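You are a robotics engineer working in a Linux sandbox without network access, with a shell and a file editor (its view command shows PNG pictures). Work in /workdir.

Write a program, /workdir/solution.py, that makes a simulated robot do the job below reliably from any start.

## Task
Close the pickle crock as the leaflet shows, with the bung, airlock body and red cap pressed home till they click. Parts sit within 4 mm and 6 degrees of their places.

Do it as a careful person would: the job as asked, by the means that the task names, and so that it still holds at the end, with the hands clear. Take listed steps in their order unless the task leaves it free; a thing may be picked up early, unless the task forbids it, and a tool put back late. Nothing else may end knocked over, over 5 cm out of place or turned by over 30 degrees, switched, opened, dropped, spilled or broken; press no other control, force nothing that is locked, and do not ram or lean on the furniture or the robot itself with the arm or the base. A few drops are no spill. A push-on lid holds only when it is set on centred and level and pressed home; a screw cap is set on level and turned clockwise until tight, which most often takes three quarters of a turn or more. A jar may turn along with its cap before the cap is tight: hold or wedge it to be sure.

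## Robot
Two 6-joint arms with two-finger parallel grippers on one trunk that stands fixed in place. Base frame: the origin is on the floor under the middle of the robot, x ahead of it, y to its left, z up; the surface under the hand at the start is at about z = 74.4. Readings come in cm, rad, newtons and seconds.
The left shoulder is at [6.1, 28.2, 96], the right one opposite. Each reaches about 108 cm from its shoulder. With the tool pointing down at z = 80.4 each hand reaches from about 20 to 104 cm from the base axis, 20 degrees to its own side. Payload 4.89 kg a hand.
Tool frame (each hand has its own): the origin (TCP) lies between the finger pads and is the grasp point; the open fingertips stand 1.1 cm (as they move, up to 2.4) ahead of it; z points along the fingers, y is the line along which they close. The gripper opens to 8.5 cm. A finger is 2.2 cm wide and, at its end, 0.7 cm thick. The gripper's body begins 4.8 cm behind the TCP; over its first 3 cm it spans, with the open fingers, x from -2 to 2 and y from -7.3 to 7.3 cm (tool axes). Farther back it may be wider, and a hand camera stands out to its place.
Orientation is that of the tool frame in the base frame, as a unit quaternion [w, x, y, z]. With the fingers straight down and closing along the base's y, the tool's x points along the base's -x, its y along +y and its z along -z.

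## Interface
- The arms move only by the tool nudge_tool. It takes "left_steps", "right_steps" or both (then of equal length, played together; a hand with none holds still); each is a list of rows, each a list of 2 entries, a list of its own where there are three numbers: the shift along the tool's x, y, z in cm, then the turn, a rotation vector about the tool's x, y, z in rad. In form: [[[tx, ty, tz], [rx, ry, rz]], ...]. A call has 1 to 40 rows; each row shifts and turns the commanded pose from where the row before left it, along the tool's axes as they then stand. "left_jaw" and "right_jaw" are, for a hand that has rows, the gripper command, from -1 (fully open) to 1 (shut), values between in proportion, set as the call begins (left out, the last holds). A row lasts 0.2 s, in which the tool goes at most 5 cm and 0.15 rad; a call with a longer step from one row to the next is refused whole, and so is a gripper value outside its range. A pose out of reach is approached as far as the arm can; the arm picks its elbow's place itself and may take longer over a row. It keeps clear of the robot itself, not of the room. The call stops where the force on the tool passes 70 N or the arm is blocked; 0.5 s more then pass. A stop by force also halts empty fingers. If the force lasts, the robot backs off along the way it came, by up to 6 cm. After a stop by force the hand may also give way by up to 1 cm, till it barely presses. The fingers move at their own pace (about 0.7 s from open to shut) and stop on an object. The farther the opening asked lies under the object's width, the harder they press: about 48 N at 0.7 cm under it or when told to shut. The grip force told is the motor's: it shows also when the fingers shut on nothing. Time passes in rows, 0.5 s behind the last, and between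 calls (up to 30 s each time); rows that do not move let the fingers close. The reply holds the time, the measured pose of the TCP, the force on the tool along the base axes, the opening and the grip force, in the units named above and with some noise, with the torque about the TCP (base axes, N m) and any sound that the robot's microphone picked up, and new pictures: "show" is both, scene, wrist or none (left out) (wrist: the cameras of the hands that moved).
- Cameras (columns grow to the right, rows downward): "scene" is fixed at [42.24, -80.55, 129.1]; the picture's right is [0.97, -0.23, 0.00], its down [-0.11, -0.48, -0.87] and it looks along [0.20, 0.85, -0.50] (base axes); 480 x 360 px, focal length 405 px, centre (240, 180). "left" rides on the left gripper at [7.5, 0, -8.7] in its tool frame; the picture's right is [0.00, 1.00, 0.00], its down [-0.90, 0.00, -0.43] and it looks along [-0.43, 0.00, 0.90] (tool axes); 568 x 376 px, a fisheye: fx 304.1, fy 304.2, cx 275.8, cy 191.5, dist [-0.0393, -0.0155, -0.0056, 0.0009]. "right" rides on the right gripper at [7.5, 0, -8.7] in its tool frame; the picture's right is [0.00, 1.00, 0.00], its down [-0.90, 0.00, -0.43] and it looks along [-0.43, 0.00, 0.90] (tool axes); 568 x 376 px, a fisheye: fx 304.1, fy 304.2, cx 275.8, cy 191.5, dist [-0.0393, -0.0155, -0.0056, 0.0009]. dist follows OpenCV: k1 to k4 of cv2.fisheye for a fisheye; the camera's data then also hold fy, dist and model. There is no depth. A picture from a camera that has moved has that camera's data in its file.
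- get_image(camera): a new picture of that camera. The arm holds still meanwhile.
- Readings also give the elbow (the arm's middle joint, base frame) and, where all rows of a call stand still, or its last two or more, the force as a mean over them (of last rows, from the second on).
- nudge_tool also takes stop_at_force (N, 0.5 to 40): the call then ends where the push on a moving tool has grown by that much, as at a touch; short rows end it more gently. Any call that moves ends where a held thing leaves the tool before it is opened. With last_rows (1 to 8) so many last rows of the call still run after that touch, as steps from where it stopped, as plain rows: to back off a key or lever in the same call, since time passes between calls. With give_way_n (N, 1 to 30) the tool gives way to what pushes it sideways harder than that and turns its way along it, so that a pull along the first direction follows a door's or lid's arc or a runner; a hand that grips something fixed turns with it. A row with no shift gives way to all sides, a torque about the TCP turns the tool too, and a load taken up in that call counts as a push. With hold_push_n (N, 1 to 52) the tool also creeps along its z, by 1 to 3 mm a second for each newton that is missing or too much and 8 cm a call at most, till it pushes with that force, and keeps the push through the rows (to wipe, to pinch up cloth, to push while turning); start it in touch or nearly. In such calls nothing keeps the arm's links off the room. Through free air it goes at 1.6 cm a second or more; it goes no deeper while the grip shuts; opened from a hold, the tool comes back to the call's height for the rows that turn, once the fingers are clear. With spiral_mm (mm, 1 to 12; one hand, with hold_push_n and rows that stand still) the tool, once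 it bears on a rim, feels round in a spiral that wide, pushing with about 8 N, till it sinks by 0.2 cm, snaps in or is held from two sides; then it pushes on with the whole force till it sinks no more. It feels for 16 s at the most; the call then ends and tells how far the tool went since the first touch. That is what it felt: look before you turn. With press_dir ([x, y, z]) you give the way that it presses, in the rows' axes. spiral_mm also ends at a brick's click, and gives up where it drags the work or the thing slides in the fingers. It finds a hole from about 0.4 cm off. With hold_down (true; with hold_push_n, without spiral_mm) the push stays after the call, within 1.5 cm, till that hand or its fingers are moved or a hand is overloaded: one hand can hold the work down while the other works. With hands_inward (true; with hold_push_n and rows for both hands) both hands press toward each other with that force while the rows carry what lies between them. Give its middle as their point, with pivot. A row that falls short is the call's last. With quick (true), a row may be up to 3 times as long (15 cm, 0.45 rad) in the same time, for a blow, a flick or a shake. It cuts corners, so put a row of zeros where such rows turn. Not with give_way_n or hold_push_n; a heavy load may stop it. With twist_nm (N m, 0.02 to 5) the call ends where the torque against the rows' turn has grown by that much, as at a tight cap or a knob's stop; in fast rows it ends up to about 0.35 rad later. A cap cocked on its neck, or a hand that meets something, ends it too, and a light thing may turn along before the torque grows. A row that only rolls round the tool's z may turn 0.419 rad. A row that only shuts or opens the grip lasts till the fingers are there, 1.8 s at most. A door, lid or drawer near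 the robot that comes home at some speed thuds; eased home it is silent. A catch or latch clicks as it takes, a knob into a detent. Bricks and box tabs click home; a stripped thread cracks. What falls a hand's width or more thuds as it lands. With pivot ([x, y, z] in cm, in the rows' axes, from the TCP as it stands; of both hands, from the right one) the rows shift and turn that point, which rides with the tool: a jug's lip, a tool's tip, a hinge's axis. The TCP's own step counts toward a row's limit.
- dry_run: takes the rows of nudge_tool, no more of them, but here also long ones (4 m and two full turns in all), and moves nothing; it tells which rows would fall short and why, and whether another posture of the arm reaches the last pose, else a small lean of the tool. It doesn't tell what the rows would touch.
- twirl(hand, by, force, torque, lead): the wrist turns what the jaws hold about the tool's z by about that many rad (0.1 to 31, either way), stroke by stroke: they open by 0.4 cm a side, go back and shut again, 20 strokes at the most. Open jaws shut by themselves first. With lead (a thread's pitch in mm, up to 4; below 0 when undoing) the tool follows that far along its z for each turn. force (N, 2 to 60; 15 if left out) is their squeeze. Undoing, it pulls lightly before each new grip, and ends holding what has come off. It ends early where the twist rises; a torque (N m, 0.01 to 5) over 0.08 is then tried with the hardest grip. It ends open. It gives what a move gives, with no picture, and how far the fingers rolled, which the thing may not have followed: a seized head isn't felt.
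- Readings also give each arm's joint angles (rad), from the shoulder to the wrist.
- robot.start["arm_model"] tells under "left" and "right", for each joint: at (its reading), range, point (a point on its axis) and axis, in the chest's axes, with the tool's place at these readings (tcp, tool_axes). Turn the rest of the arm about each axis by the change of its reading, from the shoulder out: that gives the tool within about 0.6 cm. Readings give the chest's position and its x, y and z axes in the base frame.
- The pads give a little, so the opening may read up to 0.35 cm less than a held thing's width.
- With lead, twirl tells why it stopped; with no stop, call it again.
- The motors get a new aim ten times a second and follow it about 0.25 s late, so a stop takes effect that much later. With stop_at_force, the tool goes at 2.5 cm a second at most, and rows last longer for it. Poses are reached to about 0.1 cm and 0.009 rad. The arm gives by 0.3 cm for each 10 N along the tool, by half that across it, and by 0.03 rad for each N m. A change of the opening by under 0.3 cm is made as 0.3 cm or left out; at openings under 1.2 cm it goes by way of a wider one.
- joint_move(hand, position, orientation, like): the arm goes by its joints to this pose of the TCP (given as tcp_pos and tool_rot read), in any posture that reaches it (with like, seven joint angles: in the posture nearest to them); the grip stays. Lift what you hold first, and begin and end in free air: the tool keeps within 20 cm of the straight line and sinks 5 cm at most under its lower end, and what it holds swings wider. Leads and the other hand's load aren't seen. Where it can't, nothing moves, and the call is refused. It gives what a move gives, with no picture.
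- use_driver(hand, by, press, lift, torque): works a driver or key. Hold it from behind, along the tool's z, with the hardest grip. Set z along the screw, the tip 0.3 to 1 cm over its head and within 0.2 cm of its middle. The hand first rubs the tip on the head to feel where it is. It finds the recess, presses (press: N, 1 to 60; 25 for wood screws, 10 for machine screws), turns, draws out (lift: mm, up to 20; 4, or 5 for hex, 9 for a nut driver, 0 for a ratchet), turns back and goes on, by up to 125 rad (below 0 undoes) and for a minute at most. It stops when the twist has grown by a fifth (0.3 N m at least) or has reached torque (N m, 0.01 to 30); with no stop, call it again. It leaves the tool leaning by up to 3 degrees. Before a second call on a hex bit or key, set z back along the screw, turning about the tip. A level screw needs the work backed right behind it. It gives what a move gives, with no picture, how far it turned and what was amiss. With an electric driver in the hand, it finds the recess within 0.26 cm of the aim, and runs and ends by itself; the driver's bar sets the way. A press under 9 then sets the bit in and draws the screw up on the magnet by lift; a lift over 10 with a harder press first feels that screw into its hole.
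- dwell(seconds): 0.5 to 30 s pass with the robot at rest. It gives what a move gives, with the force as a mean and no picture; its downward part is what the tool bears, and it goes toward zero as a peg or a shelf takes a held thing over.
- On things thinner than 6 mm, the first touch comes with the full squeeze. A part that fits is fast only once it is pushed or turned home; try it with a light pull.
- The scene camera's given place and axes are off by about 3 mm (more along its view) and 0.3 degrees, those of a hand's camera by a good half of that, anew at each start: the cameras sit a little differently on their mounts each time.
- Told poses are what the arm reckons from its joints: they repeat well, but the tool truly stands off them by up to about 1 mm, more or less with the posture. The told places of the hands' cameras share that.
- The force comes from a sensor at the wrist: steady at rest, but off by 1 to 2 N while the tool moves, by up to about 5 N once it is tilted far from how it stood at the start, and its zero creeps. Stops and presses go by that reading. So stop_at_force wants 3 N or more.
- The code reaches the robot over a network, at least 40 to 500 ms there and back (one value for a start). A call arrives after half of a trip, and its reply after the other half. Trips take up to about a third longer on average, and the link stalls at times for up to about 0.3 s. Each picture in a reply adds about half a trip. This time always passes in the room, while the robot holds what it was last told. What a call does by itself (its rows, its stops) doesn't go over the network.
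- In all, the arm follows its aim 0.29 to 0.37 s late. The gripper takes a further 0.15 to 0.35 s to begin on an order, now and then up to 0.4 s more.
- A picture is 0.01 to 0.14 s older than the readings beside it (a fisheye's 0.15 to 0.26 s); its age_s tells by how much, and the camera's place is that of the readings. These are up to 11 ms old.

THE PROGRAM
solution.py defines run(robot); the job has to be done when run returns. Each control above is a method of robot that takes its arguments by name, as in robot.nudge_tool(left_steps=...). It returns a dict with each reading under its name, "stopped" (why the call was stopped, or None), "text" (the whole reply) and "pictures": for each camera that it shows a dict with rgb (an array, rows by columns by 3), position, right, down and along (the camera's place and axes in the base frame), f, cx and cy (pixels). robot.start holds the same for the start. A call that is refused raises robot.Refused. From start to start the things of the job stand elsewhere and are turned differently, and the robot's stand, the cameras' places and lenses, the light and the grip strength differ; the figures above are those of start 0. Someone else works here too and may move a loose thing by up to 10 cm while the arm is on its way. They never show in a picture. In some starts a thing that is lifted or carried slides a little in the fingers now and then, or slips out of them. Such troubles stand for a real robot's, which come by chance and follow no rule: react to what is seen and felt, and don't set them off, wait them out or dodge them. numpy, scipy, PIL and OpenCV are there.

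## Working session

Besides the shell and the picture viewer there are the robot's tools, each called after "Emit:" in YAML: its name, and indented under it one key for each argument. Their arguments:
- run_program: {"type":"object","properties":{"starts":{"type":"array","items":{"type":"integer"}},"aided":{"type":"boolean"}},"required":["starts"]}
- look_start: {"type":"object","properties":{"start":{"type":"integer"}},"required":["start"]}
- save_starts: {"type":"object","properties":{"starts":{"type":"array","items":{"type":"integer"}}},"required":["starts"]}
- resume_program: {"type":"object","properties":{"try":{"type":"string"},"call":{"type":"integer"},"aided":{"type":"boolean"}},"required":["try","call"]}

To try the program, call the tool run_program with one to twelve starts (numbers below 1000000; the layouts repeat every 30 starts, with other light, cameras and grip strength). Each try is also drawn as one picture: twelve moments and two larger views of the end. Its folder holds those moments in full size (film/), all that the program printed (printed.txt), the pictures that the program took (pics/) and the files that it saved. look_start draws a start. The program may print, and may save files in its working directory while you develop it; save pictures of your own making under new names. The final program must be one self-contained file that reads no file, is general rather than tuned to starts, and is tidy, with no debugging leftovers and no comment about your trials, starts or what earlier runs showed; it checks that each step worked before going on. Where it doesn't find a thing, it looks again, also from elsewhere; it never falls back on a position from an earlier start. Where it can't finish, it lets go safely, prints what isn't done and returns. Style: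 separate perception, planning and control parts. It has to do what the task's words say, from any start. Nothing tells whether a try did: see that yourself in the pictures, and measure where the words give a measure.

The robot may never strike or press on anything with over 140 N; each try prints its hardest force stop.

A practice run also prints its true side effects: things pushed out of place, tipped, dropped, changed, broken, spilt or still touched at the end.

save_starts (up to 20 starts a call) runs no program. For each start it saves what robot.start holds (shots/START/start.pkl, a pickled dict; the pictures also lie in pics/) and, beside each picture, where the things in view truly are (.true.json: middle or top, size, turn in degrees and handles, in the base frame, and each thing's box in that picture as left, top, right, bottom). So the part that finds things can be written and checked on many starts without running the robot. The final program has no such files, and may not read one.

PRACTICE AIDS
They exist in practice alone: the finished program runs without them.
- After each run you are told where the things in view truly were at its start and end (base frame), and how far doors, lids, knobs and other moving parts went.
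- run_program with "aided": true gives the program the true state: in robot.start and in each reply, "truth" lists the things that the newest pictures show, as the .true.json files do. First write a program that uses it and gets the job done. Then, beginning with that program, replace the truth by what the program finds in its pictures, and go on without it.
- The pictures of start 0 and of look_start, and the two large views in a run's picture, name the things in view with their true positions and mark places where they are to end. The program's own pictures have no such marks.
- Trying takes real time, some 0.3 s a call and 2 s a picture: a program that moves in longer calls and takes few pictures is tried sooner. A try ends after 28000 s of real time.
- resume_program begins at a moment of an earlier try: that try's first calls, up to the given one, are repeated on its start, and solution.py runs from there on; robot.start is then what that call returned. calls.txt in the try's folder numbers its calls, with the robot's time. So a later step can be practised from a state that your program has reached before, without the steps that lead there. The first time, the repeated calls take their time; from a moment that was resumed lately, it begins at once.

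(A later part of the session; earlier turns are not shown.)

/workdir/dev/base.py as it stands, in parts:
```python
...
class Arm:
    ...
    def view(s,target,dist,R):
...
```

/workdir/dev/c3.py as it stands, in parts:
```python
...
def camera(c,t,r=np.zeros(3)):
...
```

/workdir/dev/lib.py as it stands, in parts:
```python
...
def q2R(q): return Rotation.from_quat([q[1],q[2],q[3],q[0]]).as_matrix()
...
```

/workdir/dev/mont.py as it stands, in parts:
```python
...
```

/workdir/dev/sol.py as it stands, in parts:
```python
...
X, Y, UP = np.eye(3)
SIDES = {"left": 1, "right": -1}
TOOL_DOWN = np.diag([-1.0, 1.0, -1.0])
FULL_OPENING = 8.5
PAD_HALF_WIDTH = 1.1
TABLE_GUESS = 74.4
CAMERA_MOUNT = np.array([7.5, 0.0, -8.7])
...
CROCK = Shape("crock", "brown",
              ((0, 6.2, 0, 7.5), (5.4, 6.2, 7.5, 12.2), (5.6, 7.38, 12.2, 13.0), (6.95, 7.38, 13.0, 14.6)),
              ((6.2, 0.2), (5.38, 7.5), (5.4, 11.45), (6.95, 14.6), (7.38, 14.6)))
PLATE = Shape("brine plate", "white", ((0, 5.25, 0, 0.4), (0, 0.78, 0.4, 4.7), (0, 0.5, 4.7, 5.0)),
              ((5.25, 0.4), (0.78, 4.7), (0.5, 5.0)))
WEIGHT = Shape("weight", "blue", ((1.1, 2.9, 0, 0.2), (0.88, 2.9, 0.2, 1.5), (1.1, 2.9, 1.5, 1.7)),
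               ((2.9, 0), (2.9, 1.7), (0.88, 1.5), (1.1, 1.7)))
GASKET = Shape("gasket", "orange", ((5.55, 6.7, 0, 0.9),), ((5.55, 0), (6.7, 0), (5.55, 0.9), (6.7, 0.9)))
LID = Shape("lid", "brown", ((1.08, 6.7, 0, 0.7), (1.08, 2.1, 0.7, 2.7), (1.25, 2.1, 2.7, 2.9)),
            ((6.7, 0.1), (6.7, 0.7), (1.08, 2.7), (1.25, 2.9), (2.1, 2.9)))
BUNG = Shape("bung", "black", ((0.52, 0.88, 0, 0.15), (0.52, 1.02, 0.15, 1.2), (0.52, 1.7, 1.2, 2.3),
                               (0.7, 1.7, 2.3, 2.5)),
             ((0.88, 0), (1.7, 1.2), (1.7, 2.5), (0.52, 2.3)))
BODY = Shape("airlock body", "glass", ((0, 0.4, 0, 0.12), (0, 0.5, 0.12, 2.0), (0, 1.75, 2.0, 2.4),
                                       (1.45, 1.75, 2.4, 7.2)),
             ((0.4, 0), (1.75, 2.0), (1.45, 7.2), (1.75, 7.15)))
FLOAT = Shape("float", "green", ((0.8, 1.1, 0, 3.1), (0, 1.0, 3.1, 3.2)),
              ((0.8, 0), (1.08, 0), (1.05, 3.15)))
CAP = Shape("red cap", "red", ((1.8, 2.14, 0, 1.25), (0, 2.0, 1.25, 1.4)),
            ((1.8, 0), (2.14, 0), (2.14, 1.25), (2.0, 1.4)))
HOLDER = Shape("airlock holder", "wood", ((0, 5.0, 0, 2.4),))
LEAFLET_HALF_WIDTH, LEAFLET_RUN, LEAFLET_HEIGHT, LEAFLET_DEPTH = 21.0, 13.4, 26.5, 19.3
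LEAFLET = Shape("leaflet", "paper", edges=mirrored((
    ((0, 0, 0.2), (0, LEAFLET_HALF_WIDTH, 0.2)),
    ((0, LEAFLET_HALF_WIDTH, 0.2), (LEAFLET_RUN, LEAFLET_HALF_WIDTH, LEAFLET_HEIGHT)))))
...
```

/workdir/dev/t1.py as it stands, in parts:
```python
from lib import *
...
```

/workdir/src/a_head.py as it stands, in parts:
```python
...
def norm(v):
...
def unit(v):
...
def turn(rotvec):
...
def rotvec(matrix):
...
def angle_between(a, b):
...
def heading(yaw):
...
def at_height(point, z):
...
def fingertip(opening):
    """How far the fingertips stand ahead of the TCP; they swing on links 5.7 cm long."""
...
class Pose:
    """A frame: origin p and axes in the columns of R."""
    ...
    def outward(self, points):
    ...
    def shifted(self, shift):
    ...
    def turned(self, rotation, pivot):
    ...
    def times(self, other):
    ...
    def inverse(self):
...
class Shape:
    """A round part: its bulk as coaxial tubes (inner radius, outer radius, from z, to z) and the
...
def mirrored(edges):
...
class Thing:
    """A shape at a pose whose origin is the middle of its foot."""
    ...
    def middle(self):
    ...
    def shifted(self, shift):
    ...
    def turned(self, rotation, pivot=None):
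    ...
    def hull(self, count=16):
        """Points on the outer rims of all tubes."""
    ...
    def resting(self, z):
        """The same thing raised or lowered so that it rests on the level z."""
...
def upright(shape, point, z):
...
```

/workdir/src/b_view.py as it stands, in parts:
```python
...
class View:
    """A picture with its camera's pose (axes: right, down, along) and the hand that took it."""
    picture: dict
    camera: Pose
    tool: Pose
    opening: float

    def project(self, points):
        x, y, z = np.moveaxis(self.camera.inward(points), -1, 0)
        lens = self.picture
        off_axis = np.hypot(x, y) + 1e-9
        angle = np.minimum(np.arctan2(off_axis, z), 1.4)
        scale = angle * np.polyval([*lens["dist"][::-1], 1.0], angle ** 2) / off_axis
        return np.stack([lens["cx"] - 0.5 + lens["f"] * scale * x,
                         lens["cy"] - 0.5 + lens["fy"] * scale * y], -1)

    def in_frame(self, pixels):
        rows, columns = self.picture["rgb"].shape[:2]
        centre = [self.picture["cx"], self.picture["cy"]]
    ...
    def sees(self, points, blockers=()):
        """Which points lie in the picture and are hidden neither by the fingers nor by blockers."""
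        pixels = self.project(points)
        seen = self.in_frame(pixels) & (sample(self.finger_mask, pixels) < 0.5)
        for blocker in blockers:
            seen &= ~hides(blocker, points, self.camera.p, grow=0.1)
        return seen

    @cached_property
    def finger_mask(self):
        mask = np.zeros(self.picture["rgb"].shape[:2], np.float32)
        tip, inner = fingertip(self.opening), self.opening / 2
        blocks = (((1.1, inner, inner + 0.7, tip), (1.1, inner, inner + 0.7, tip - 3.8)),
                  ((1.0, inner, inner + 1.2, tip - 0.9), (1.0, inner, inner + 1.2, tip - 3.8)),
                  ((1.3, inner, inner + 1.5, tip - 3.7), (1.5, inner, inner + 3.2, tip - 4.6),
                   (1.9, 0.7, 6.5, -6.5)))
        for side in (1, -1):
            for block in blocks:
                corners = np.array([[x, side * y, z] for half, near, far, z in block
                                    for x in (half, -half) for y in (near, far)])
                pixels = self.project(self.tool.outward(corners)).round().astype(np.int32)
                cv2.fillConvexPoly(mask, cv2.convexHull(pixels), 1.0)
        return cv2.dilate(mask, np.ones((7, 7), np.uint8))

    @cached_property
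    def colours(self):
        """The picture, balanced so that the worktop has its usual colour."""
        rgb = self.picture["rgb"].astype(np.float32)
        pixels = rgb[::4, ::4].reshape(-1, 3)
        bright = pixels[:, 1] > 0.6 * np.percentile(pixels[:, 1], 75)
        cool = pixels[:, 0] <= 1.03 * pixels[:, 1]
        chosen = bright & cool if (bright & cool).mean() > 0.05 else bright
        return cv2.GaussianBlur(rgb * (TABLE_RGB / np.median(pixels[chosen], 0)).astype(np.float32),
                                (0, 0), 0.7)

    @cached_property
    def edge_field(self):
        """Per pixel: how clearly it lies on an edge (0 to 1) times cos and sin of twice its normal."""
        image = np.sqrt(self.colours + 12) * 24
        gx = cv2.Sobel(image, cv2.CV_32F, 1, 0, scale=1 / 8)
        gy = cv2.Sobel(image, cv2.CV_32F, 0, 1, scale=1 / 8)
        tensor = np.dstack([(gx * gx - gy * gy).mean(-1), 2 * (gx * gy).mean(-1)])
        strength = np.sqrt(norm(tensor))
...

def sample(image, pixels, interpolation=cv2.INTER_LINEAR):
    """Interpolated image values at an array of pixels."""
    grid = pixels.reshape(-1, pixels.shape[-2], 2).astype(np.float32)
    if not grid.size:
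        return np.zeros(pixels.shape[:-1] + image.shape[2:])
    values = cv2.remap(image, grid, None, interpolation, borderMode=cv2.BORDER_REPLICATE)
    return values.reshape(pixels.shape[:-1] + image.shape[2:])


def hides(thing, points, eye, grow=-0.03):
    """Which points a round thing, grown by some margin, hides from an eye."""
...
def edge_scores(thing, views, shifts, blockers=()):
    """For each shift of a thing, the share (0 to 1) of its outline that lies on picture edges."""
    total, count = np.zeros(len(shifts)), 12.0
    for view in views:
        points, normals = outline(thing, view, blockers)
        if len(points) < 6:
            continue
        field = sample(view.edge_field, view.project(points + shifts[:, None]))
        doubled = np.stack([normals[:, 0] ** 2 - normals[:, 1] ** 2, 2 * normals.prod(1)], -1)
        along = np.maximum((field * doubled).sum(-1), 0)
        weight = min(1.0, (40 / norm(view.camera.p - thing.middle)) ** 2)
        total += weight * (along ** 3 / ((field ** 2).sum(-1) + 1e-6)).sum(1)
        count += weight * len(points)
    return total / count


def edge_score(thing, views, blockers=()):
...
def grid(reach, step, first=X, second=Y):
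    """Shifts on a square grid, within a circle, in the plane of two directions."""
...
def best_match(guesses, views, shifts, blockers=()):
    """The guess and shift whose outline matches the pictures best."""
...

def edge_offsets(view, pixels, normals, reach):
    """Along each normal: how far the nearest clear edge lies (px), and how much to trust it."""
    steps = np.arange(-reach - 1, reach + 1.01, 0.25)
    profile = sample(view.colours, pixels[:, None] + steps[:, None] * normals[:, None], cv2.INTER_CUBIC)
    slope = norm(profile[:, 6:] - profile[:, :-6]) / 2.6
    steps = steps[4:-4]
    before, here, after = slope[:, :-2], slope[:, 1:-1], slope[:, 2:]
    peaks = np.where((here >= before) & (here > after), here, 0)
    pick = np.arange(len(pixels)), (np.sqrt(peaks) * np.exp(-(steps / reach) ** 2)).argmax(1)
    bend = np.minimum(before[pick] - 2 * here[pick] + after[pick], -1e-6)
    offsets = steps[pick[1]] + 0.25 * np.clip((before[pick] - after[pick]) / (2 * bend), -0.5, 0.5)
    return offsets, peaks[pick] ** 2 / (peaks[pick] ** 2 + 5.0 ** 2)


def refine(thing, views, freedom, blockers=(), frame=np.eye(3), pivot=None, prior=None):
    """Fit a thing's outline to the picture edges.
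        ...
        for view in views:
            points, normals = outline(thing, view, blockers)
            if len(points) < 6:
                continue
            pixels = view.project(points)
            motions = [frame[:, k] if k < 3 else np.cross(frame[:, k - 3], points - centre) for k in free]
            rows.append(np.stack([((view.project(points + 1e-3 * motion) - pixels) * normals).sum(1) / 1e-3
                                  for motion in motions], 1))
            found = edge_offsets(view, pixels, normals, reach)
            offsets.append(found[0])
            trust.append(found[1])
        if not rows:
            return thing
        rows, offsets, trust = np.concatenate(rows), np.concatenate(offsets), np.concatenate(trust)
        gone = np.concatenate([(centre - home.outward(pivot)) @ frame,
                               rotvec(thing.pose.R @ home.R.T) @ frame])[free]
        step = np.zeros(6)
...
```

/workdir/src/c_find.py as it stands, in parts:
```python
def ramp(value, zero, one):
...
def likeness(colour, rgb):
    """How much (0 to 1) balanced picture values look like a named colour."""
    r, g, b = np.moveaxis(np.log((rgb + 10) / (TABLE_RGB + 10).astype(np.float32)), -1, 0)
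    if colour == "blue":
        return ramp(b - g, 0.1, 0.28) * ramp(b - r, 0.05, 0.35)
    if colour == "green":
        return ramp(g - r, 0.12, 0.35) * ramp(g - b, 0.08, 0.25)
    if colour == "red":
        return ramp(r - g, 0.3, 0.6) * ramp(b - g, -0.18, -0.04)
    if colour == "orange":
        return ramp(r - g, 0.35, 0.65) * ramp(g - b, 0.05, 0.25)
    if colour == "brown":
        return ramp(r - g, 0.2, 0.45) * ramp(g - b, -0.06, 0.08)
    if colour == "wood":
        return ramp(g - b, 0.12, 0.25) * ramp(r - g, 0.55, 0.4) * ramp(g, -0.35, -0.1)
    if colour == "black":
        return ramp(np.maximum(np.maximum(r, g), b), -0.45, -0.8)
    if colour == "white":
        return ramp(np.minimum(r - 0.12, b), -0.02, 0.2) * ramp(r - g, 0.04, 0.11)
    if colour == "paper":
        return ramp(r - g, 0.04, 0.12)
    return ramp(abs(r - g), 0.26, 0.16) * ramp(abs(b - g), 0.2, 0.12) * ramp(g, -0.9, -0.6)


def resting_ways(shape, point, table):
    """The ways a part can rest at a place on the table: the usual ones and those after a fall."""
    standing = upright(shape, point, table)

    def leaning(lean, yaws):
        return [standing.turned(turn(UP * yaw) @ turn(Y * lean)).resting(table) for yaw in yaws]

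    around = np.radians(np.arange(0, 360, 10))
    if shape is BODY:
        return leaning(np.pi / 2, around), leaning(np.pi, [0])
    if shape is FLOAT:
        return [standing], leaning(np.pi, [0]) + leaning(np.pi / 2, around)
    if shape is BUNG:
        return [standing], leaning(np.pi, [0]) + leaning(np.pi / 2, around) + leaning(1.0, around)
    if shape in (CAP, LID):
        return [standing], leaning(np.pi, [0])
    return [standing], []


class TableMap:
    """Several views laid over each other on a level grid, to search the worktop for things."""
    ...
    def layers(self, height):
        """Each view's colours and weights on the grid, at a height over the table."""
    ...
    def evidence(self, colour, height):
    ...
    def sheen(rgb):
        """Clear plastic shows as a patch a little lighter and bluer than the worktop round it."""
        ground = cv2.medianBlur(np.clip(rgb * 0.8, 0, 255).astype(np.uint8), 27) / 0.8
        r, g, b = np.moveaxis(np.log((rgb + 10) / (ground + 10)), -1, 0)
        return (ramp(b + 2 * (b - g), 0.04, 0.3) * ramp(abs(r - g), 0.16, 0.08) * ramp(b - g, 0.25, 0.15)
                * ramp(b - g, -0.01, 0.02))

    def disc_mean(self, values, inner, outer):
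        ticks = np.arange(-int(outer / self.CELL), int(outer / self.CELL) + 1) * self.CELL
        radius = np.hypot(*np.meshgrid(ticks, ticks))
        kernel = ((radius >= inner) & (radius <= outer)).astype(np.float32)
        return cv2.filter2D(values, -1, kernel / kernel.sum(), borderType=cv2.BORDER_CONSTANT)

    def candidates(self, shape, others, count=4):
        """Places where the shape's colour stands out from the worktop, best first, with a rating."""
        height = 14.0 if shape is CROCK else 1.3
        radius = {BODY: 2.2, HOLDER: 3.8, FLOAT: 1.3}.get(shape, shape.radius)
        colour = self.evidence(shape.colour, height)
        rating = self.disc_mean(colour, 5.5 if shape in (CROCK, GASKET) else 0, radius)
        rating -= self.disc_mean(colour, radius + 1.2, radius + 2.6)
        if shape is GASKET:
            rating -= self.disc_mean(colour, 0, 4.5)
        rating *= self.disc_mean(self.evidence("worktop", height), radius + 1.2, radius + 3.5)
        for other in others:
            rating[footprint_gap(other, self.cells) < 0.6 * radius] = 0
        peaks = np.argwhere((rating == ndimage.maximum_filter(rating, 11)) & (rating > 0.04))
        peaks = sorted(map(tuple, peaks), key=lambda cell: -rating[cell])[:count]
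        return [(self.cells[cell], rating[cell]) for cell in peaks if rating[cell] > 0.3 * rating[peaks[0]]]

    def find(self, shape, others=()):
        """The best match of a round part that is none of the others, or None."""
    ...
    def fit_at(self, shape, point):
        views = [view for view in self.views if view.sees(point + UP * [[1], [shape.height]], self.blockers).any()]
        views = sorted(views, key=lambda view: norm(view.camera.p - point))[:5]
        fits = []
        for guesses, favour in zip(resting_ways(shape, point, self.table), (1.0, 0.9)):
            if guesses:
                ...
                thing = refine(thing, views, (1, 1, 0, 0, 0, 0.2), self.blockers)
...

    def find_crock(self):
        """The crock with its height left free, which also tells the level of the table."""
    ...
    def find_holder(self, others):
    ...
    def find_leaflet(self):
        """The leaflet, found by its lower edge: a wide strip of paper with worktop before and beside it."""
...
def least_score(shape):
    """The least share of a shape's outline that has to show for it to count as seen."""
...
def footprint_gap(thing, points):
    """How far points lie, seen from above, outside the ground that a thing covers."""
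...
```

View /workdir/pics/m.png

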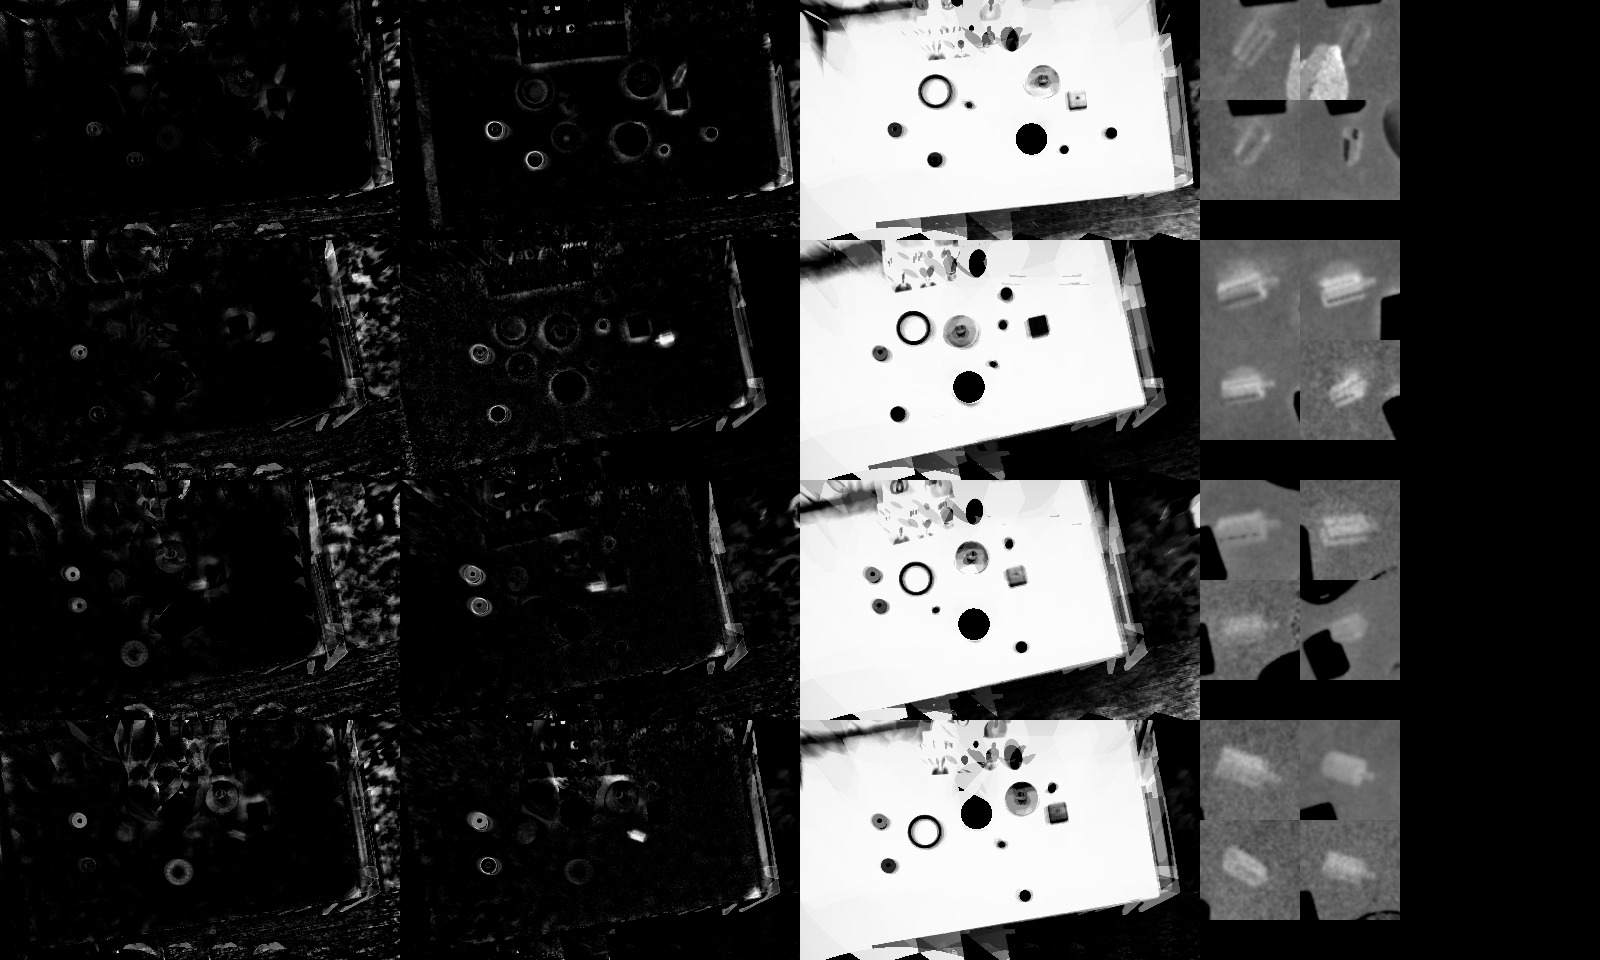

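```bash
cd /workdir; python3 - <<'E'
s=open('src/b_view.py').read()
s=s.replace('''    tool: Pose
    opening: float

    def project(self, points):
        x, y, z = np.moveaxis(self.camera.inward(points), -1, 0)
        lens = self.picture
''','''    tool: Pose = None
    opening: float = FULL_OPENING

    def project(self, points):
        x, y, z = np.moveaxis(self.camera.inward(points), -1, 0)
        lens = self.picture
''').replace('''        scale = angle * np.polyval([*lens["dist"][::-1], 1.0], angle ** 2) / off_axis
        return np.stack([lens["cx"] - 0.5 + lens["f"] * scale * x,
                         lens["cy"] - 0.5 + lens["fy"] * scale * y], -1)
''','''        if lens.get("model") == "fisheye":
            scale = angle * np.polyval([*lens["dist"][::-1], 1.0], angle ** 2) / off_axis
        else:
            scale = np.tan(angle) / off_axis
        return np.stack([lens["cx"] - 0.5 + lens["f"] * scale * x,
                         lens["cy"] - 0.5 + lens.get("fy", lens["f"]) * scale * y], -1)
''').replace('''        tip, inner = fingertip(self.opening)''','''        if self.tool is None:
            return mask
        tip, inner = fingertip(self.opening)''')
a=s.index('    @cached_property\n    def edge_field');b=s.index('def sample(')
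s=s[:a]+'''    @cached_property
    def tints(self):
        """The picture with its tints boosted, which brings out clear plastic."""
        r, g, b = np.moveaxis(self.colours, -1, 0)
        return cv2.GaussianBlur(np.dstack([g, 7 * (b - g), 3 * (r - 0.87 * g)]), (0, 0), 0.9)

    @cached_property
    def colour_edges(self):
        return edge_field(np.sqrt(self.colours + 12) * 24)

    @cached_property
    def tint_edges(self):
        return edge_field(self.tints)


def edge_field(image):
    """Per pixel: how clearly it lies on an edge (0 to 1) times cos and sin of twice its normal."""
    gx = cv2.Sobel(image, cv2.CV_32F, 1, 0, scale=1 / 8)
    gy = cv2.Sobel(image, cv2.CV_32F, 0, 1, scale=1 / 8)
    tensor = np.dstack([(gx * gx - gy * gy).mean(-1), 2 * (gx * gy).mean(-1)])
    strength = np.sqrt(norm(tensor))
    clarity = (strength / (cv2.dilate(strength, np.ones((5, 5), np.uint8)) + 1e-3)) ** 2
    clarity *= strength ** 2 / (strength ** 2 + 2.5 ** 2)
    return (unit(tensor) * clarity[..., None]).astype(np.float32)


'''+s[b:]
s=s.replace('''        field = sample(view.edge_field, view.project(points + shifts[:, None]))''','''        edges = view.tint_edges if thing.shape is BODY else view.colour_edges
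        field = sample(edges, view.project(points + shifts[:, None]))''')
s=s.replace("def edge_offsets(view, pixels","def edge_offsets(image, pixels").replace("profile = sample(view.colours,","profile = sample(image,")
s=s.replace("found = edge_offsets(view, pixels, normals, reach)","found = edge_offsets(view.tints if thing.shape is BODY else view.colours, pixels, normals, reach)")
s=s.replace("weight = min(1.0, (40 / norm(view.camera.p - thing.middle)) ** 2)","weight = np.clip((40 / norm(view.camera.p - thing.middle)) ** 2, 0.4, 1.0)")
open('src/b_view.py','w').write(s)

s=open('src/c_find.py').read()
a=s.index('        """Clear plastic shows');b=s.index('    def disc_mean')
s=s[:a]+'''        """Clear plastic shows as a patch a little bluer, and in streaks lighter, than the worktop round it."""
        def over_ground(values, scale):
            coded = np.clip(values * scale + 128, 0, 255).astype(np.uint8)
            return (coded.astype(np.float32) - cv2.medianBlur(coded, 27)) / scale

        _, g, b = np.moveaxis(np.log((rgb + 10) / 166), -1, 0)
        bluer, lighter = over_ground(b - g, 600), over_ground(g, 200)
        return (ramp(bluer + 0.1 * np.clip(lighter, -0.1, 0.15), 0.005, 0.035) * ramp(bluer, 0.2, 0.12)
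                * likeness("worktop", rgb))

    @cached_property
    def inland(self):
        """How far each cell lies inside the worktop's edge."""
        worktop = ndimage.binary_opening(self.evidence("worktop", 1.3) > 0.7, iterations=2)
        unseen = sum(weight for _, weight in self.layers(1.3)) < 0.2
        labels, _ = ndimage.label(~worktop & ~unseen)
        beyond = (np.bincount(labels.ravel()) * self.CELL ** 2 > 330)[labels] & (labels > 0)
        beyond[0] = True
        return ndimage.distance_transform_edt(~beyond) * self.CELL

'''+s[b:]
s=s.replace("ramp(g - b, 0.12, 0.25) * ramp(r - g, 0.55, 0.4)","ramp(g - b, 0.07, 0.18) * ramp(r - g, 0.55, 0.4) * ramp(r - g, 0.05, 0.12)")
s=s.replace('''        for other in others:
            rating[footprint''','''        if shape is not CROCK:
            rating *= ramp(self.inland, 4, 8) if shape is BODY else ramp(self.inland, 0, 3)
        for other in others:
            rating[footprint''')
s=s.replace('''    if shape in (CAP, LID):
        return [standing], leaning(np.pi, [0])
''','''    if shape is CAP:
        return [standing], leaning(np.pi, [0]) + leaning(np.pi / 2, around)
    if shape is WEIGHT:
        return [standing], leaning(np.pi / 2, around[:18])
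    if shape is LID:
        return [standing], leaning(np.pi, [0])
''').replace("(1.0, 0.9)):","(1.0, 0.85)):")
s+='''

def find_near(thing, views, reach, blockers=()):
    """A resting thing, found within reach of where it is expected, or None."""
    guesses = [thing]
    if np.sin(thing.lean) > 0.3:
        guesses = [thing.turned(turn(UP * yaw)) for yaw in np.radians(np.arange(-9, 10, 3))]
    found = best_match(guesses, views, grid(reach, max(0.08, reach / 16)), blockers)
    found = refine(found, views, (1, 1, 0, 0, 0, 0.2), blockers)
    return found if edge_score(found, views, blockers) > least_score(thing.shape) else None


def find_in_hand(expected, view):
    """A carried part, looked for round its expected pose in case it has slid in the fingers."""
    tool = view.tool
    pivot = tool.outward(UP * (fingertip(view.opening) - 0.6))
    guesses = [expected.turned(turn(tool.R[:, 1] * tilt), pivot) for tilt in np.radians(np.arange(-18, 19, 3))]
    found = best_match(guesses, [view], grid(1.2, 0.08, tool.R[:, 0], tool.R[:, 2]))
    found = refine(found, [view], (0.2, 0.05, 0.2, 0.005, 0.1, 0.005), frame=tool.R, pivot=pivot)
    kept = refine(expected, [view], (0.01, 0.01, 0.01, 0, 0.002, 0), frame=tool.R, pivot=pivot)
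    return found if edge_score(found, [view]) > 1.15 * edge_score(kept, [view]) + 0.01 else kept


@dataclass
class Scene:
    """What is known of the worktop: its level, the crock with the parts set in it, and the rest."""
    table: float
    crock: Thing
    fitted: list
    loose: list
    fixtures: list
    ground: np.ndarray

    @property
    def stack(self):
        return [self.crock, *self.fitted]

    def things(self, without=()):
        return [thing for thing in self.stack + self.loose + self.fixtures if thing not in without]

    def move_crock(self, crock):
        self.fitted = [part.shifted(crock.pose.p - self.crock.pose.p) for part in self.fitted]
        self.crock = crock


def read_scene(views, wanted, earlier=None):
    """Find the crock, the wanted shapes and what else stands on the table; None without a crock."""
    crock = TableMap(views, earlier.table if earlier else TABLE_GUESS).find_crock()
    if crock is None:
        return None
    scene = Scene(crock.pose.p[2], crock, [], [], [], np.zeros((0, 3)))
    if earlier:
        scene = replace(earlier, loose=[], fixtures=[])
        scene.move_crock(refine(crock.resting(earlier.table), views, (1, 1, 0, 0, 0, 0)))
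    chart = TableMap(views, scene.table, scene.stack)
    leaflet = chart.find_leaflet()
    scene.fixtures += [leaflet] if leaflet else []
    for shape in (GASKET, LID, PLATE, WEIGHT, HOLDER, CAP, FLOAT, BUNG, BODY):
        for _ in range(wanted.count(shape)):
            part = chart.find(shape, scene.things())
            scene.loose += [part] if part else []
        if shape is HOLDER:
            holder = chart.find_holder(scene.things())
            scene.fixtures += [holder] if holder else []
    if not earlier:
        levels = [refine(part, views, (1, 1, 1, 0, 0, 0), scene.stack).pose.p[2]
                  for part in scene.loose if part.shape in (GASKET, LID, PLATE, WEIGHT)]
        scene.table = float(np.median([scene.table, *levels]))
        scene.crock = scene.crock.resting(scene.table)
        scene.loose = [part.resting(scene.table) for part in scene.loose]
    free = (chart.inland > 12) & (norm((chart.cells - scene.crock.pose.p)[..., :2]) < 40)
    scene.ground = chart.cells[::6, ::6][free[::6, ::6]]
    return scene
'''
open('src/c_find.py','w').write(s)
E
cat > src/d_plan.py <<'E'


# ======================================================================================
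# Planning: the leaflet's steps, reach and clearance, grasps and routes
# ======================================================================================

@dataclass(frozen=True)
class Grip:
    """Where the pads take a part: its width there, the span along its axis, and how far off it."""
    width: float
    low: float
    high: float
    off_axis: float = 0.0
    squeeze: float = 0.8


GRIPS = {PLATE: Grip(1.56, 2.6, 4.7), WEIGHT: Grip(5.8, 0.7, 1.7), GASKET: Grip(1.15, 0.35, 0.9, off_axis=6.125),
         LID: Grip(4.2, 1.1, 2.9), BUNG: Grip(3.4, 1.45, 2.5, squeeze=0.5), BODY: Grip(3.5, 3.0, 6.2),
         FLOAT: Grip(2.2, 2.2, 3.2, squeeze=0.5), CAP: Grip(4.3, 0.35, 1.4)}


@dataclass(frozen=True)
class Step:
    """A step of the leaflet. The heights are those of the part's foot over the table."""
    name: str
    shape: Shape
    clear: float          # above all that is already in the crock
    entry: float          # where a badly aimed part would first catch
    release: float        # as far down as the fingers can take it
    home: float           # where it ends
    most_tilt: float = 0  # how far the tool may lean from the vertical while setting it in
    snaps: bool = False


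STEPS = (Step("brine plate", PLATE, 14.6, 13.0, 7.5, 7.5),
         Step("first weight", WEIGHT, 14.6, 12.5, 8.2, 7.9),
         Step("second weight", WEIGHT, 14.6, 12.5, 9.6, 9.6),
         Step("gasket", GASKET, 14.6, 14.6, 14.3, 13.0),
         Step("lid", LID, 14.6, 14.6, 13.9, 13.9, most_tilt=0.55),
         Step("bung", BUNG, 16.8, 16.8, 15.6, 15.6, snaps=True),
         Step("airlock body", BODY, 18.1, 18.1, 16.1, 16.1, most_tilt=1.25, snaps=True),
         Step("float", FLOAT, 23.3, 23.3, 21.2, 19.3),
         Step("red cap", CAP, 23.3, 23.3, 22.45, 22.45, snaps=True))

YAWS = np.radians(np.arange(-180, 180, 15))
HOVER = 5.5
PARKED_HAND = Shape("other hand", tubes=((0, 11.0, 0, 35.0),))


def parking(side):
    return Pose(np.array([36.0, 42.0 * SIDES[side], 110.0]), TOOL_DOWN)


def tool_rotation(yaw, tilt):
    """Fingers down, tilted toward the camera's side by tilt, then turned about the vertical."""
    return turn(UP * yaw) @ turn(Y * tilt) @ TOOL_DOWN


class Arm:
    """The kinematics of one arm in its elbow-up posture; the right arm is the left one mirrored."""

    def __init__(self, start, side):
        model = start["arm_model"][side]
        self.mirror = np.array([1.0, SIDES[side], 1.0])
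        joints = np.array(model["point"]) * self.mirror
        across = np.array(model["axis"][1]) * -self.mirror * -SIDES[side]
        self.base = joints[0] + np.array(start["chest position"]) * self.mirror
        self.offsets = (joints - joints[0]) @ across
        flat = joints - self.offsets[:, None] * across
        self.upper, self.fore, self.wrist = (norm(flat[k + 1] - flat[k]) for k in (2, 3, 5))
        to_tool = np.array(model["tcp"]) * self.mirror - joints[5]
        self.wrist = abs(to_tool @ (np.array(model["axis"][5]) * self.mirror))
        self.hand = np.sqrt(to_tool @ to_tool - self.wrist ** 2)
        self.limits = np.delete(np.array(model["range"]), 2, 0) + [0.08, -0.08]
        self.limits[2, 0], self.limits[4] = 0.25, (0.4, np.pi - 0.4)

    def solve(self, poses):
        """For tool poses: the joint angles, whether they are reached, and points along the links."""
        p, x, z = (np.array(vectors) * self.mirror for vectors in
                   zip(*((pose.p, pose.R[:, 0], pose.axis) for pose in poses)))
        wrist = p - self.hand * z - self.base
        swing = (np.arctan2(wrist[:, 1], wrist[:, 0])
                 - np.arcsin(np.clip(self.offsets[5] / norm(wrist[:, :2]), -1, 1)))
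        ahead = np.stack([np.cos(swing), np.sin(swing), 0 * swing], -1)
        across = np.cross(UP, ahead)
        link = unit(np.cross(z, across))
        knuckle = wrist - self.wrist * link
        out, up = (knuckle * ahead).sum(1), knuckle[:, 2]
        bend = np.arccos(np.clip((out ** 2 + up ** 2 - self.upper ** 2 - self.fore ** 2)
                                 / (2 * self.upper * self.fore), -1, 1))
        lift = np.arctan2(out, up) - np.arctan2(self.fore * np.sin(bend), self.upper + self.fore * np.cos(bend))
        pitch = np.arctan2(-link[:, 2], (link * ahead).sum(1))
        joints = np.stack([-swing, lift, bend, lift + bend - pitch, np.arccos(-(z * across).sum(1).clip(-1, 1)),
                           np.arctan2((x * np.cross(z, link)).sum(1), -(x * link).sum(1))], 1)
        reached = ((joints > self.limits[:, 0]) & (joints < self.limits[:, 1])).all(1) & (out > 8)
        elbow = self.upper * (np.sin(lift)[:, None] * ahead + np.cos(lift)[:, None] * UP)
        fore_end = knuckle - self.offsets[5] * across
        bars = ((elbow + self.offsets[1] * across, elbow, 3), (elbow, fore_end, 10),
                (fore_end + 2 * across, knuckle, 5), (knuckle - 3 * link, wrist, 5), (wrist - 4 * z, wrist + 9 * z, 5))
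        links = np.concatenate([np.linspace(*bar, axis=1) for bar in bars], 1)
        return joints, reached, (links + self.base) * self.mirror

    def rotation(self, joints):
        """The tool's axes at these joint angles."""
        ahead, pitch = heading(-joints[0]), joints[1] + joints[2] - joints[3]
        across, link = np.cross(UP, ahead), np.cos(pitch) * ahead - np.sin(pitch) * UP
        z = np.sin(joints[4]) * np.cross(across, link) - np.cos(joints[4]) * across
        x = np.sin(joints[5]) * np.cross(z, link) - np.cos(joints[5]) * link
        x, z = x * self.mirror, z * self.mirror
        return np.stack([x, np.cross(z, x), z], 1)

    def drawn_in(self, pose):
        """The pose, moved level toward the arm's base as far as is needed to reach it."""
        inward = unit(at_height(self.base * self.mirror - pose.p, 0))
        poses = [pose.shifted(inward * distance) for distance in range(40)]
        return poses[self.solve(poses)[1].argmax()]

    def leg(self, start, goal):
        """Poses along a straight line; the tool turns the way that the wrist's joints allow."""
        joints = self.solve([start, goal])[0]
        change = abs(joints[1] - joints[0])
        swept = sum(norm(rotvec(self.rotation(a).T @ self.rotation(b)))
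                    for a, b in zip(np.linspace(*joints, 7), np.linspace(*joints, 7)[1:]))
        count = int(max(norm(goal.p - start.p) / 2.0, swept / 0.06, change[5] / 0.07)) + 1
        return [Pose(p, self.rotation(q)) for p, q in zip(np.linspace(start.p, goal.p, count + 1)[1:-1],
                                                          np.linspace(*joints, count + 1)[1:-1])] + [goal]


PAD_BALLS = 12


def gripper_balls(opening):
    """Balls (x, y, z, radius) that cover the pads, the rest of the gripper and its camera."""
    tip, inner = fingertip(opening), opening / 2
    fingers = ((0.8, inner + 0.35, tip - 0.35, 0.4), (0.6, inner + 0.65, tip - 1.5, 0.65),
               (0.6, inner + 0.65, tip - 3.0, 0.7), (0.7, inner + 2.0, tip - 5.2, 1.1),
               (0.9, inner / 2 + 3.9, -6.0, 1.25), (0.9, 5.8, -8.2, 1.25), (0.0, 2.0, -7.0, 2.3))
    return np.array([(sx * x, sy * y, z, radius) for x, y, z, radius in fingers for sx in (1, -1) for sy in (1, -1)]
                    + [(0, 0, -12.5, 4.4), (-4.3, 0, -10.2, 2.5), (8.1, 0, -9.9, 2.3), (5.3, 0, -11.6, 1.2)])


def distance_to(thing, points):
    """How far points lie outside a thing, taken as solid."""
    x, y, z = np.moveaxis(thing.pose.inward(points), -1, 0)
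    if thing.shape is LEAFLET:
        before = (LEAFLET_RUN * z - LEAFLET_HEIGHT * x) / np.hypot(LEAFLET_RUN, LEAFLET_HEIGHT)
        outside = np.max([before, abs(y) - LEAFLET_HALF_WIDTH, z - LEAFLET_HEIGHT], 0)
        return np.minimum(outside, LEAFLET_DEPTH - x) - 0.4
    gaps = [np.stack([np.hypot(x, y) - outer, np.maximum(low - z, z - high)], -1)
            for _, outer, low, high in thing.shape.tubes]
    return np.min([norm(np.maximum(gap, 0)) + np.minimum(gap.max(-1), 0) for gap in gaps], 0)


def grasps(part):
    """Ways to take a resting part, in groups that leave it sitting alike in the hand."""
    grip, axis, floor = GRIPS[part.shape], part.pose.axis, part.hull()[:, 2].min()
    groups = []
    if np.sin(part.lean) < 0.3:
        low = grip.low if axis[2] > 0 else max(part.shape.height - grip.high, 0.4 * part.shape.height - 0.3)
        for tilt in np.radians([0, -10, -20, -30, -38, -45, 10, 20, 30, 38, 45]):
            for wall in (1, -1) if grip.off_axis else (0,):
                toward_corner = np.clip(1.5 * np.sin(tilt), -0.45, 0.45)
                contact = np.array([-toward_corner, wall * grip.off_axis, fingertip(grip.width)])
                height = floor + low + (PAD_HALF_WIDTH - abs(toward_corner)) * abs(np.sin(tilt))
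                rotations = [tool_rotation(yaw, tilt) for yaw in YAWS]
                groups.append([Pose(at_height(part.middle, height) - R @ contact, R) for R in rotations])
        return groups
    point = part.point(1.85 if part.shape is BUNG else 4.6 if part.shape is BODY else 0.6 * part.shape.height)
    for toward_foot in np.radians([45, 52, 38, 30, 20, 10, 0, -15, -30, -45]):
        depth = min(1.1, (point[2] - floor - 0.4 - PAD_HALF_WIDTH * abs(np.sin(toward_foot))) / np.cos(toward_foot))
        for way in (1, -1):
            R = tool_rotation(np.arctan2(way * axis[1], way * axis[0]), way * toward_foot)
            groups.append([Pose(point - R[:, 2] * (fingertip(grip.width) - depth), R)])
    return groups


def tool_for(held, target, yaw):
    """The tool pose, turned by yaw, that brings a part held so (in the tool frame) to the target."""
    axis = held.pose.axis
    slant = np.arctan2(axis[0], -axis[2])
    tilt = min(((slant + way * target.lean + np.pi) % (2 * np.pi) - np.pi for way in (1, -1)), key=abs)
    R = tool_rotation(yaw, tilt)
    if target.lean < 0.3:
        R = turn(np.cross(R @ axis, target.pose.axis)) @ R
    return Pose(target.middle - R @ held.middle, R)


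def in_tool(part, tool):
    return Thing(part.shape, tool.inverse().times(part.pose))


def in_base(held, tool):
    return Thing(held.shape, tool.times(held.pose))


def seat_of(step, scene):
    """Where a step's part belongs: centred on the part that guides it."""
    guides = [part for part in scene.fitted
              if part.shape is {WEIGHT: PLATE, BUNG: LID, BODY: BUNG, FLOAT: BODY, CAP: BODY}.get(step.shape)]
    guide = guides[0] if guides else scene.crock
    return upright(step.shape, guide.point(guide.shape.height), scene.table + step.home)


def sighting(step, seated):
    """The pose over the seat from which the camera sees the crock past the held part."""
    wide = step.shape in (PLATE, LID)
    back = -unit(at_height(seated.R[:, 0], 0)) * (2.5 if wide else 0)
    return seated.shifted(UP * (step.clear - step.home + (4.0 if wide else 2.0)) + back)


@dataclass(frozen=True, eq=False)
class Transfer:
    """Who takes a part and how; with a stopover it is set down there to be taken anew."""
    side: str
    grasp: Pose
    stopover: Thing = None


class Planner:
    """Chooses hands, grasps and routes that are within reach and keep clear of things."""

    def __init__(self, start):
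        self.arms = {side: Arm(start, side) for side in SIDES}
        self.scene = None

    def clearance(self, side, poses, opening, without=(), held=None, pads=True):
        """For each tool pose, the least gap between the arm and the scene; negative if out of reach."""
        _, reached, links = self.arms[side].solve(poses)
        gaps = np.full(len(poses), -9.0)
        if not reached.any():
            return gaps
        balls = gripper_balls(opening)[0 if pads else PAD_BALLS:]
        if held:
            balls = np.concatenate([balls, np.pad(held.hull(12), ((0, 0), (0, 1)), constant_values=0.15)])
        hand = np.array([pose.outward(balls[:, :3]) for pose, ok in zip(poses, reached) if ok])
        points = np.concatenate([hand, links[reached]], 1)
        radii = np.concatenate([balls[:, 3], np.full(links.shape[1], 4.8)])
        other = next(name for name in SIDES if name != side)
        things = self.scene.things(without) + [Thing(PARKED_HAND, Pose(parking(other).p - 3 * UP, np.eye(3)))]
        leftmost = max(48, *(thing.middle[1] + 14 for thing in self.scene.things()))
        bulky = radii > 1
        bounds = [np.where(bulky, points[..., 2] - self.scene.table + 1, 99),
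                  np.where(np.arange(len(radii)) < len(balls), leftmost + 6 - points[..., 1], 99)]
        gaps[reached] = (np.min([distance_to(thing, points) for thing in things] + bounds, 0) - radii).min(1)
        return gaps

    def awkwardness(self, side, poses, gaps):
        """A cost for tight gaps, a stretched elbow and a far-turned wrist; infinite where it can't be done."""
        joints = self.arms[side].solve(poses)[0]
        cost = (3 * ramp(gaps, 2.5, 0.3) ** 2 + ramp(joints[:, 2], 0.55, 0.25) + 0.08 * joints[:, 5] ** 2
                + ramp(abs(joints[:, 4] - np.pi / 2), 0.7, 1.2))
        return np.where(gaps > 0.3, cost, np.inf)

    def grasp_costs(self, side, part, poses):
        opening = GRIPS[part.shape].width + 1.6
        gaps = np.min([self.clearance(side, [pose.shifted(UP * rise) for pose in poses], opening, [part])
                       for rise in (0, HOVER / 2, HOVER)], 0)
        return self.awkwardness(side, poses, gaps) + [1.5 * angle_between(pose.axis, -UP) for pose in poses]

    def seating_costs(self, side, step, held):
        """The cost of setting a held part in its seat, for each of YAWS."""
        poses = [tool_for(held, seat_of(step, self.scene), yaw) for yaw in YAWS]
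        tilt = angle_between(poses[0].axis, -UP)
        opening = GRIPS[step.shape].width + 0.8
        above = [sighting(step, pose) for pose in poses]
        lowest = [pose.shifted(UP * (step.release - step.home)) for pose in poses]
        inside = self.scene.stack if step.release < CROCK.height - 1 else ()
        gaps = np.minimum(self.clearance(side, above, opening),
                          self.clearance(side, lowest, opening, inside, pads=False))
        return self.awkwardness(side, above, gaps) + 2.5 * tilt ** 2

    def stopover_costs(self, side, held, spot, without=()):
        """The cost of setting a held part down as the spot shows, for each of YAWS."""
        poses = [tool_for(held, spot, yaw) for yaw in YAWS]
        opening = GRIPS[held.shape].width + 1.6
        gaps = np.min([self.clearance(side, [pose.shifted(UP * rise) for pose in poses], opening, without)
                       for rise in (0, HOVER)], 0)
        return self.awkwardness(side, poses, gaps) + 2.5 * angle_between(poses[0].axis, -UP) ** 2

    def options(self, part):
        """The best grasp of each group for each hand, as (cost, side, grasp), cheapest first."""
        found = []
        for side in SIDES:
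            for poses in grasps(part):
                costs = self.grasp_costs(side, part, poses)
                if np.isfinite(costs.min()):
                    found.append((costs.min(), side, poses[costs.argmin()]))
        return sorted(found, key=lambda option: option[0])

    def direct(self, part, step, busy=None):
        """The cheapest way to take a part straight to its seat, or None."""
        best, least = None, np.inf
        for cost, side, grasp in self.options(part):
            held = in_tool(part, grasp)
            if cost < least and angle_between(held.pose.axis, -UP) < step.most_tilt + 0.02:
                cost += self.seating_costs(side, step, held).min() + 0.2 * (side != busy)
                if cost < least:
                    best, least = Transfer(side, grasp), cost
        return best

    def free_spots(self, part):
        """Places on the worktop with room for the part and the hand, the handiest first."""
        spots = self.scene.ground
        room = np.min([footprint_gap(thing, spots) - (7 if thing.shape in (CROCK, LEAFLET) else 0)
                       for thing in self.scene.things([part])], 0) - max(part.shape.radius, part.shape.height / 2)
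        reach = np.max([norm((spots - arm.base * arm.mirror)[:, :2]) for arm in self.arms.values()], 0)
        cost = norm(spots - part.middle) + 3 * np.maximum(reach - 82, 0) + 4 * np.maximum(6 - room, 0)
        chosen = []
        for spot in spots[room > 2][np.argsort(cost[room > 2])]:
            if all(norm(spot - earlier) > 6 for earlier in chosen):
                chosen.append(spot)
        return chosen[:8]

    def transfer(self, part, step, busy):
        """A direct transfer if there is one, else one that leaves the part handier than it lies now."""
        direct = self.direct(part, step, busy)
        if direct:
            return direct
        lean = np.pi / 2 if part.shape is BODY or part.lean > 2 else 0.0
        options = self.options(part)[:8]
        for place in self.free_spots(part):
            spot = upright(part.shape, place, 0).turned(turn(Y * lean)).resting(self.scene.table)
            costs = [cost + self.stopover_costs(side, in_tool(part, grasp), spot, [part]).min()
                     for cost, side, grasp in options]
            if costs and np.isfinite(min(costs)):
                return Transfer(*options[int(np.argmin(costs))][1:], spot)
        return None

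    def stopover_pose(self, side, step, held, spot, now):
        """The tool pose for setting a part down so that it can be taken well from there, or None."""
        poses = [tool_for(held, spot, yaw) for yaw in YAWS]
        costs = self.stopover_costs(side, held, spot) + [0.3 * norm(rotvec(pose.R @ now.R.T)) for pose in poses]
        ranked = [poses[k] for k in np.argsort(costs) if np.isfinite(costs[k])]
        if held.shape is BODY:
            ranked = (pose for pose in ranked if self.direct(in_base(held, pose), step))
        return next(iter(ranked), None)

    def viewpoints(self, point, distance, busy, avoid=()):
        """Hands and poses that look at a point from about a distance and not along the avoided views."""
        found = []
        for side in SIDES:
            settings = [(tool_rotation(yaw, tilt), abs(tilt), factor) for yaw in YAWS[::2]
                        for tilt in (0, -0.3, -0.55) for factor in (1, 1.3, 1.7)]
            sight = unit(np.array([-0.33, 0, 1]))
            poses = [Pose(point - R @ (CAMERA_MOUNT + sight * distance * factor), R) for R, _, factor in settings]
            costs = self.awkwardness(side, poses, self.clearance(side, poses, FULL_OPENING) - 1)
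            for pose, cost, (_, tilt, factor) in zip(poses, costs, settings):
                eye = pose.outward(CAMERA_MOUNT)
                if np.isfinite(cost):
                    cost += 5 * hides(self.scene.crock, point + UP + grid(3, 3), eye).mean()
                    cost += sum(3 * ramp(angle_between(eye - point, view.camera.p - point), 0.45, 0) for view in avoid)
                    found.append((cost + tilt + 2 * factor + 0.8 * (side != busy), side, pose))
        return [option[1:] for option in sorted(found, key=lambda option: option[0])]

    def route(self, side, start, goal, opening, held=None, without=()):
        """Closely spaced poses from start to goal: up, across and down, as low as is safe; or None."""
        arm = self.arms[side]
        ends = self.clearance(side, [start, goal], opening, without, held)
        lowest = max(start.p[2], goal.p[2])
        home = at_height(arm.base * arm.mirror + 45 * X - 14 * SIDES[side] * Y, 0)
        for margin in (2.0, 0.6):
            for detour in (0, 0.4, 0.8):
                for height in [lowest, *np.arange(lowest + 3, self.scene.table + 42, 3)]:
                    over = [arm.drawn_in(Pose(at_height(pose.p, height), pose.R)) for pose in (start, goal)]
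                    if detour:
                        via = (1 - detour) * (over[0].p + over[1].p) / 2 + detour * (home + UP * height)
                        over[1:1] = [Pose(via, start.R), Pose(via, goal.R)]
                    corners = [start, *over, goal]
                    poses = [pose for a, b in zip(corners, corners[1:]) for pose in arm.leg(a, b)]
                    places = np.array([pose.p for pose in poses])
                    needed = np.min([end - 0.15 + 0.1 * np.maximum(norm((places - pose.p)[:, :2]) - 1, 0)
                                     for end, pose in zip(ends, (start, goal))], 0).clip(-1, margin)
                    rolls = arm.solve([start, *poses])[0][:, 5]
                    if abs(np.diff(rolls)).max() < 1 and (
                            self.clearance(side, poses, opening, without, held) > needed)[1:].all():
                        return poses
        return None
E
sed -i 's/across = np.array(model\["axis"\]\[1\]) \* -self.mirror \* -SIDES\[side\]/across = np.array(model["axis"][1]) * self.mirror * SIDES[side]/; s/self.upper, self.fore, self.wrist = (norm(flat\[k + 1\] - flat\[k\]) for k in (2, 3, 5))/self.upper, self.fore = norm(flat[3] - flat[2]), norm(flat[4] - flat[3])/' src/d_plan.py
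cat > dev/t3.py <<'E'
from lib import *
st=pickle.load(open('/workdir/shots/0/start.pkl','rb')); P=Planner(st)
for tag,r in pickle.load(open('/workdir/runs/007_start0/views.pkl','rb'))[:2]:
    for h in SIDES:
        pose=Pose(np.array(r[h+'_tcp_pos']),q2R(r[h+'_tool_rot'])); q,ok,_=P.arms[h].solve([pose]); print(q[0]-np.delete(r[h+'_joint angles'],2),ok,abs(P.arms[h].rotation(q[0])-pose.R).max())
print(P.arms['left'].solve([Pose(np.array([90.67, 4.59, 91.65]),q2R([0.316, -0.129, 0.939, 0.043]))])[0]-[0.367, 0.986, 0.942, 2.477, 1.941, 0.536])
E
cd dev; export OMP_NUM_THREADS=1; python3 t3.py; sed -i 's/s+=f. {sh.name\[-4:\]} {norm/if sh in(BODY,HOLDER,BUNG,LID) or norm(tt.middle-f.middle)>.4 or f.lean>.1: &/' t1.py; python3 t1.py 0 > /tmp/a & sleep 1; python3 t1.py 1 >/tmp/b; wait; cat /tmp/a /tmp/b | paste - - | sed 's/leaf.*\t//'
```

```text
[ 0.    -0.001  0.001  0.001  0.001  0.002] [ True] 2.220446049250313e-16
[-0.001  0.     0.001  0.002 -0.001  0.001] [ True] 1.3877787807814457e-16
[ 0.    -0.001  0.001  0.001  0.001  0.002] [ True] 2.220446049250313e-16
[-0.    -0.    -0.001 -0.    -0.002 -0.   ] [ True] 1.3704315460216776e-16
[[-0.002  0.     0.001 -0.    -0.002 -0.002]]
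60 dz -0.16    lid 0.1(35) lder 0.5(76) bung 0.2(87) body 0.2/2d(70,28) 0.9 6.6
62 dz -0.18    lid 0.3(43) lder 0.3(87) bung 0.3(93,29) body 0.3/0d(72,33) 1.2 6.2
65 dz -0.17    lid 0.2(22) lder 0.4(46) bung 0.2(91) body 0.2/1d(28,27,15,12) 0.8 7.8
72 dz -0.03    lid 0.1(46) lder 0.1(80) bung 0.1(89,33,29,27) body 0.1/1d(81) 1.2 7.4
82 dz 0.08    lid 0.2(33) lder 0.1(63) bung 0.3(89) body 0.2/1d(53,25) 0.9 6.5
84 dz -0.15    lid 0.2(56) lder 0.4(76) bung 0.2/57d(73) body 0.3/1d(81,40) 1.1 5.6
61 dz -0.19    lid 0.3(50) lder 0.5(68) bung 0.3(85) body 0.3/1d(64,20) 0.9 6.1
63 dz -0.02    lid 0.1(31) lder 0.3(81) bung 0.1(89,32) body 0.1/1d(66) 1.0 6.5
70 dz -0.11    lid 0.1(31) lder 0.6(80) bung 0.1(90) body 0.2/2d(76) 0.8 5.7
73 dz -0.08    lid 0.1(44) lder 0.2(84) bung 0.2(80,26,24) body 0.1/0d(73,25) 0.8 7.4
83 dz -0.06    lid 0.2(35) lder 0.1(86) bung 0.1(93,37,36,36) body 0.2/0d(71,27,25) 1.4 8.9
87 dz -0.06    lid 0.1(43) lder 0.5(69) bung 0.1(89) body 0.1/1d(66,44,31) 0.9 6.8
```

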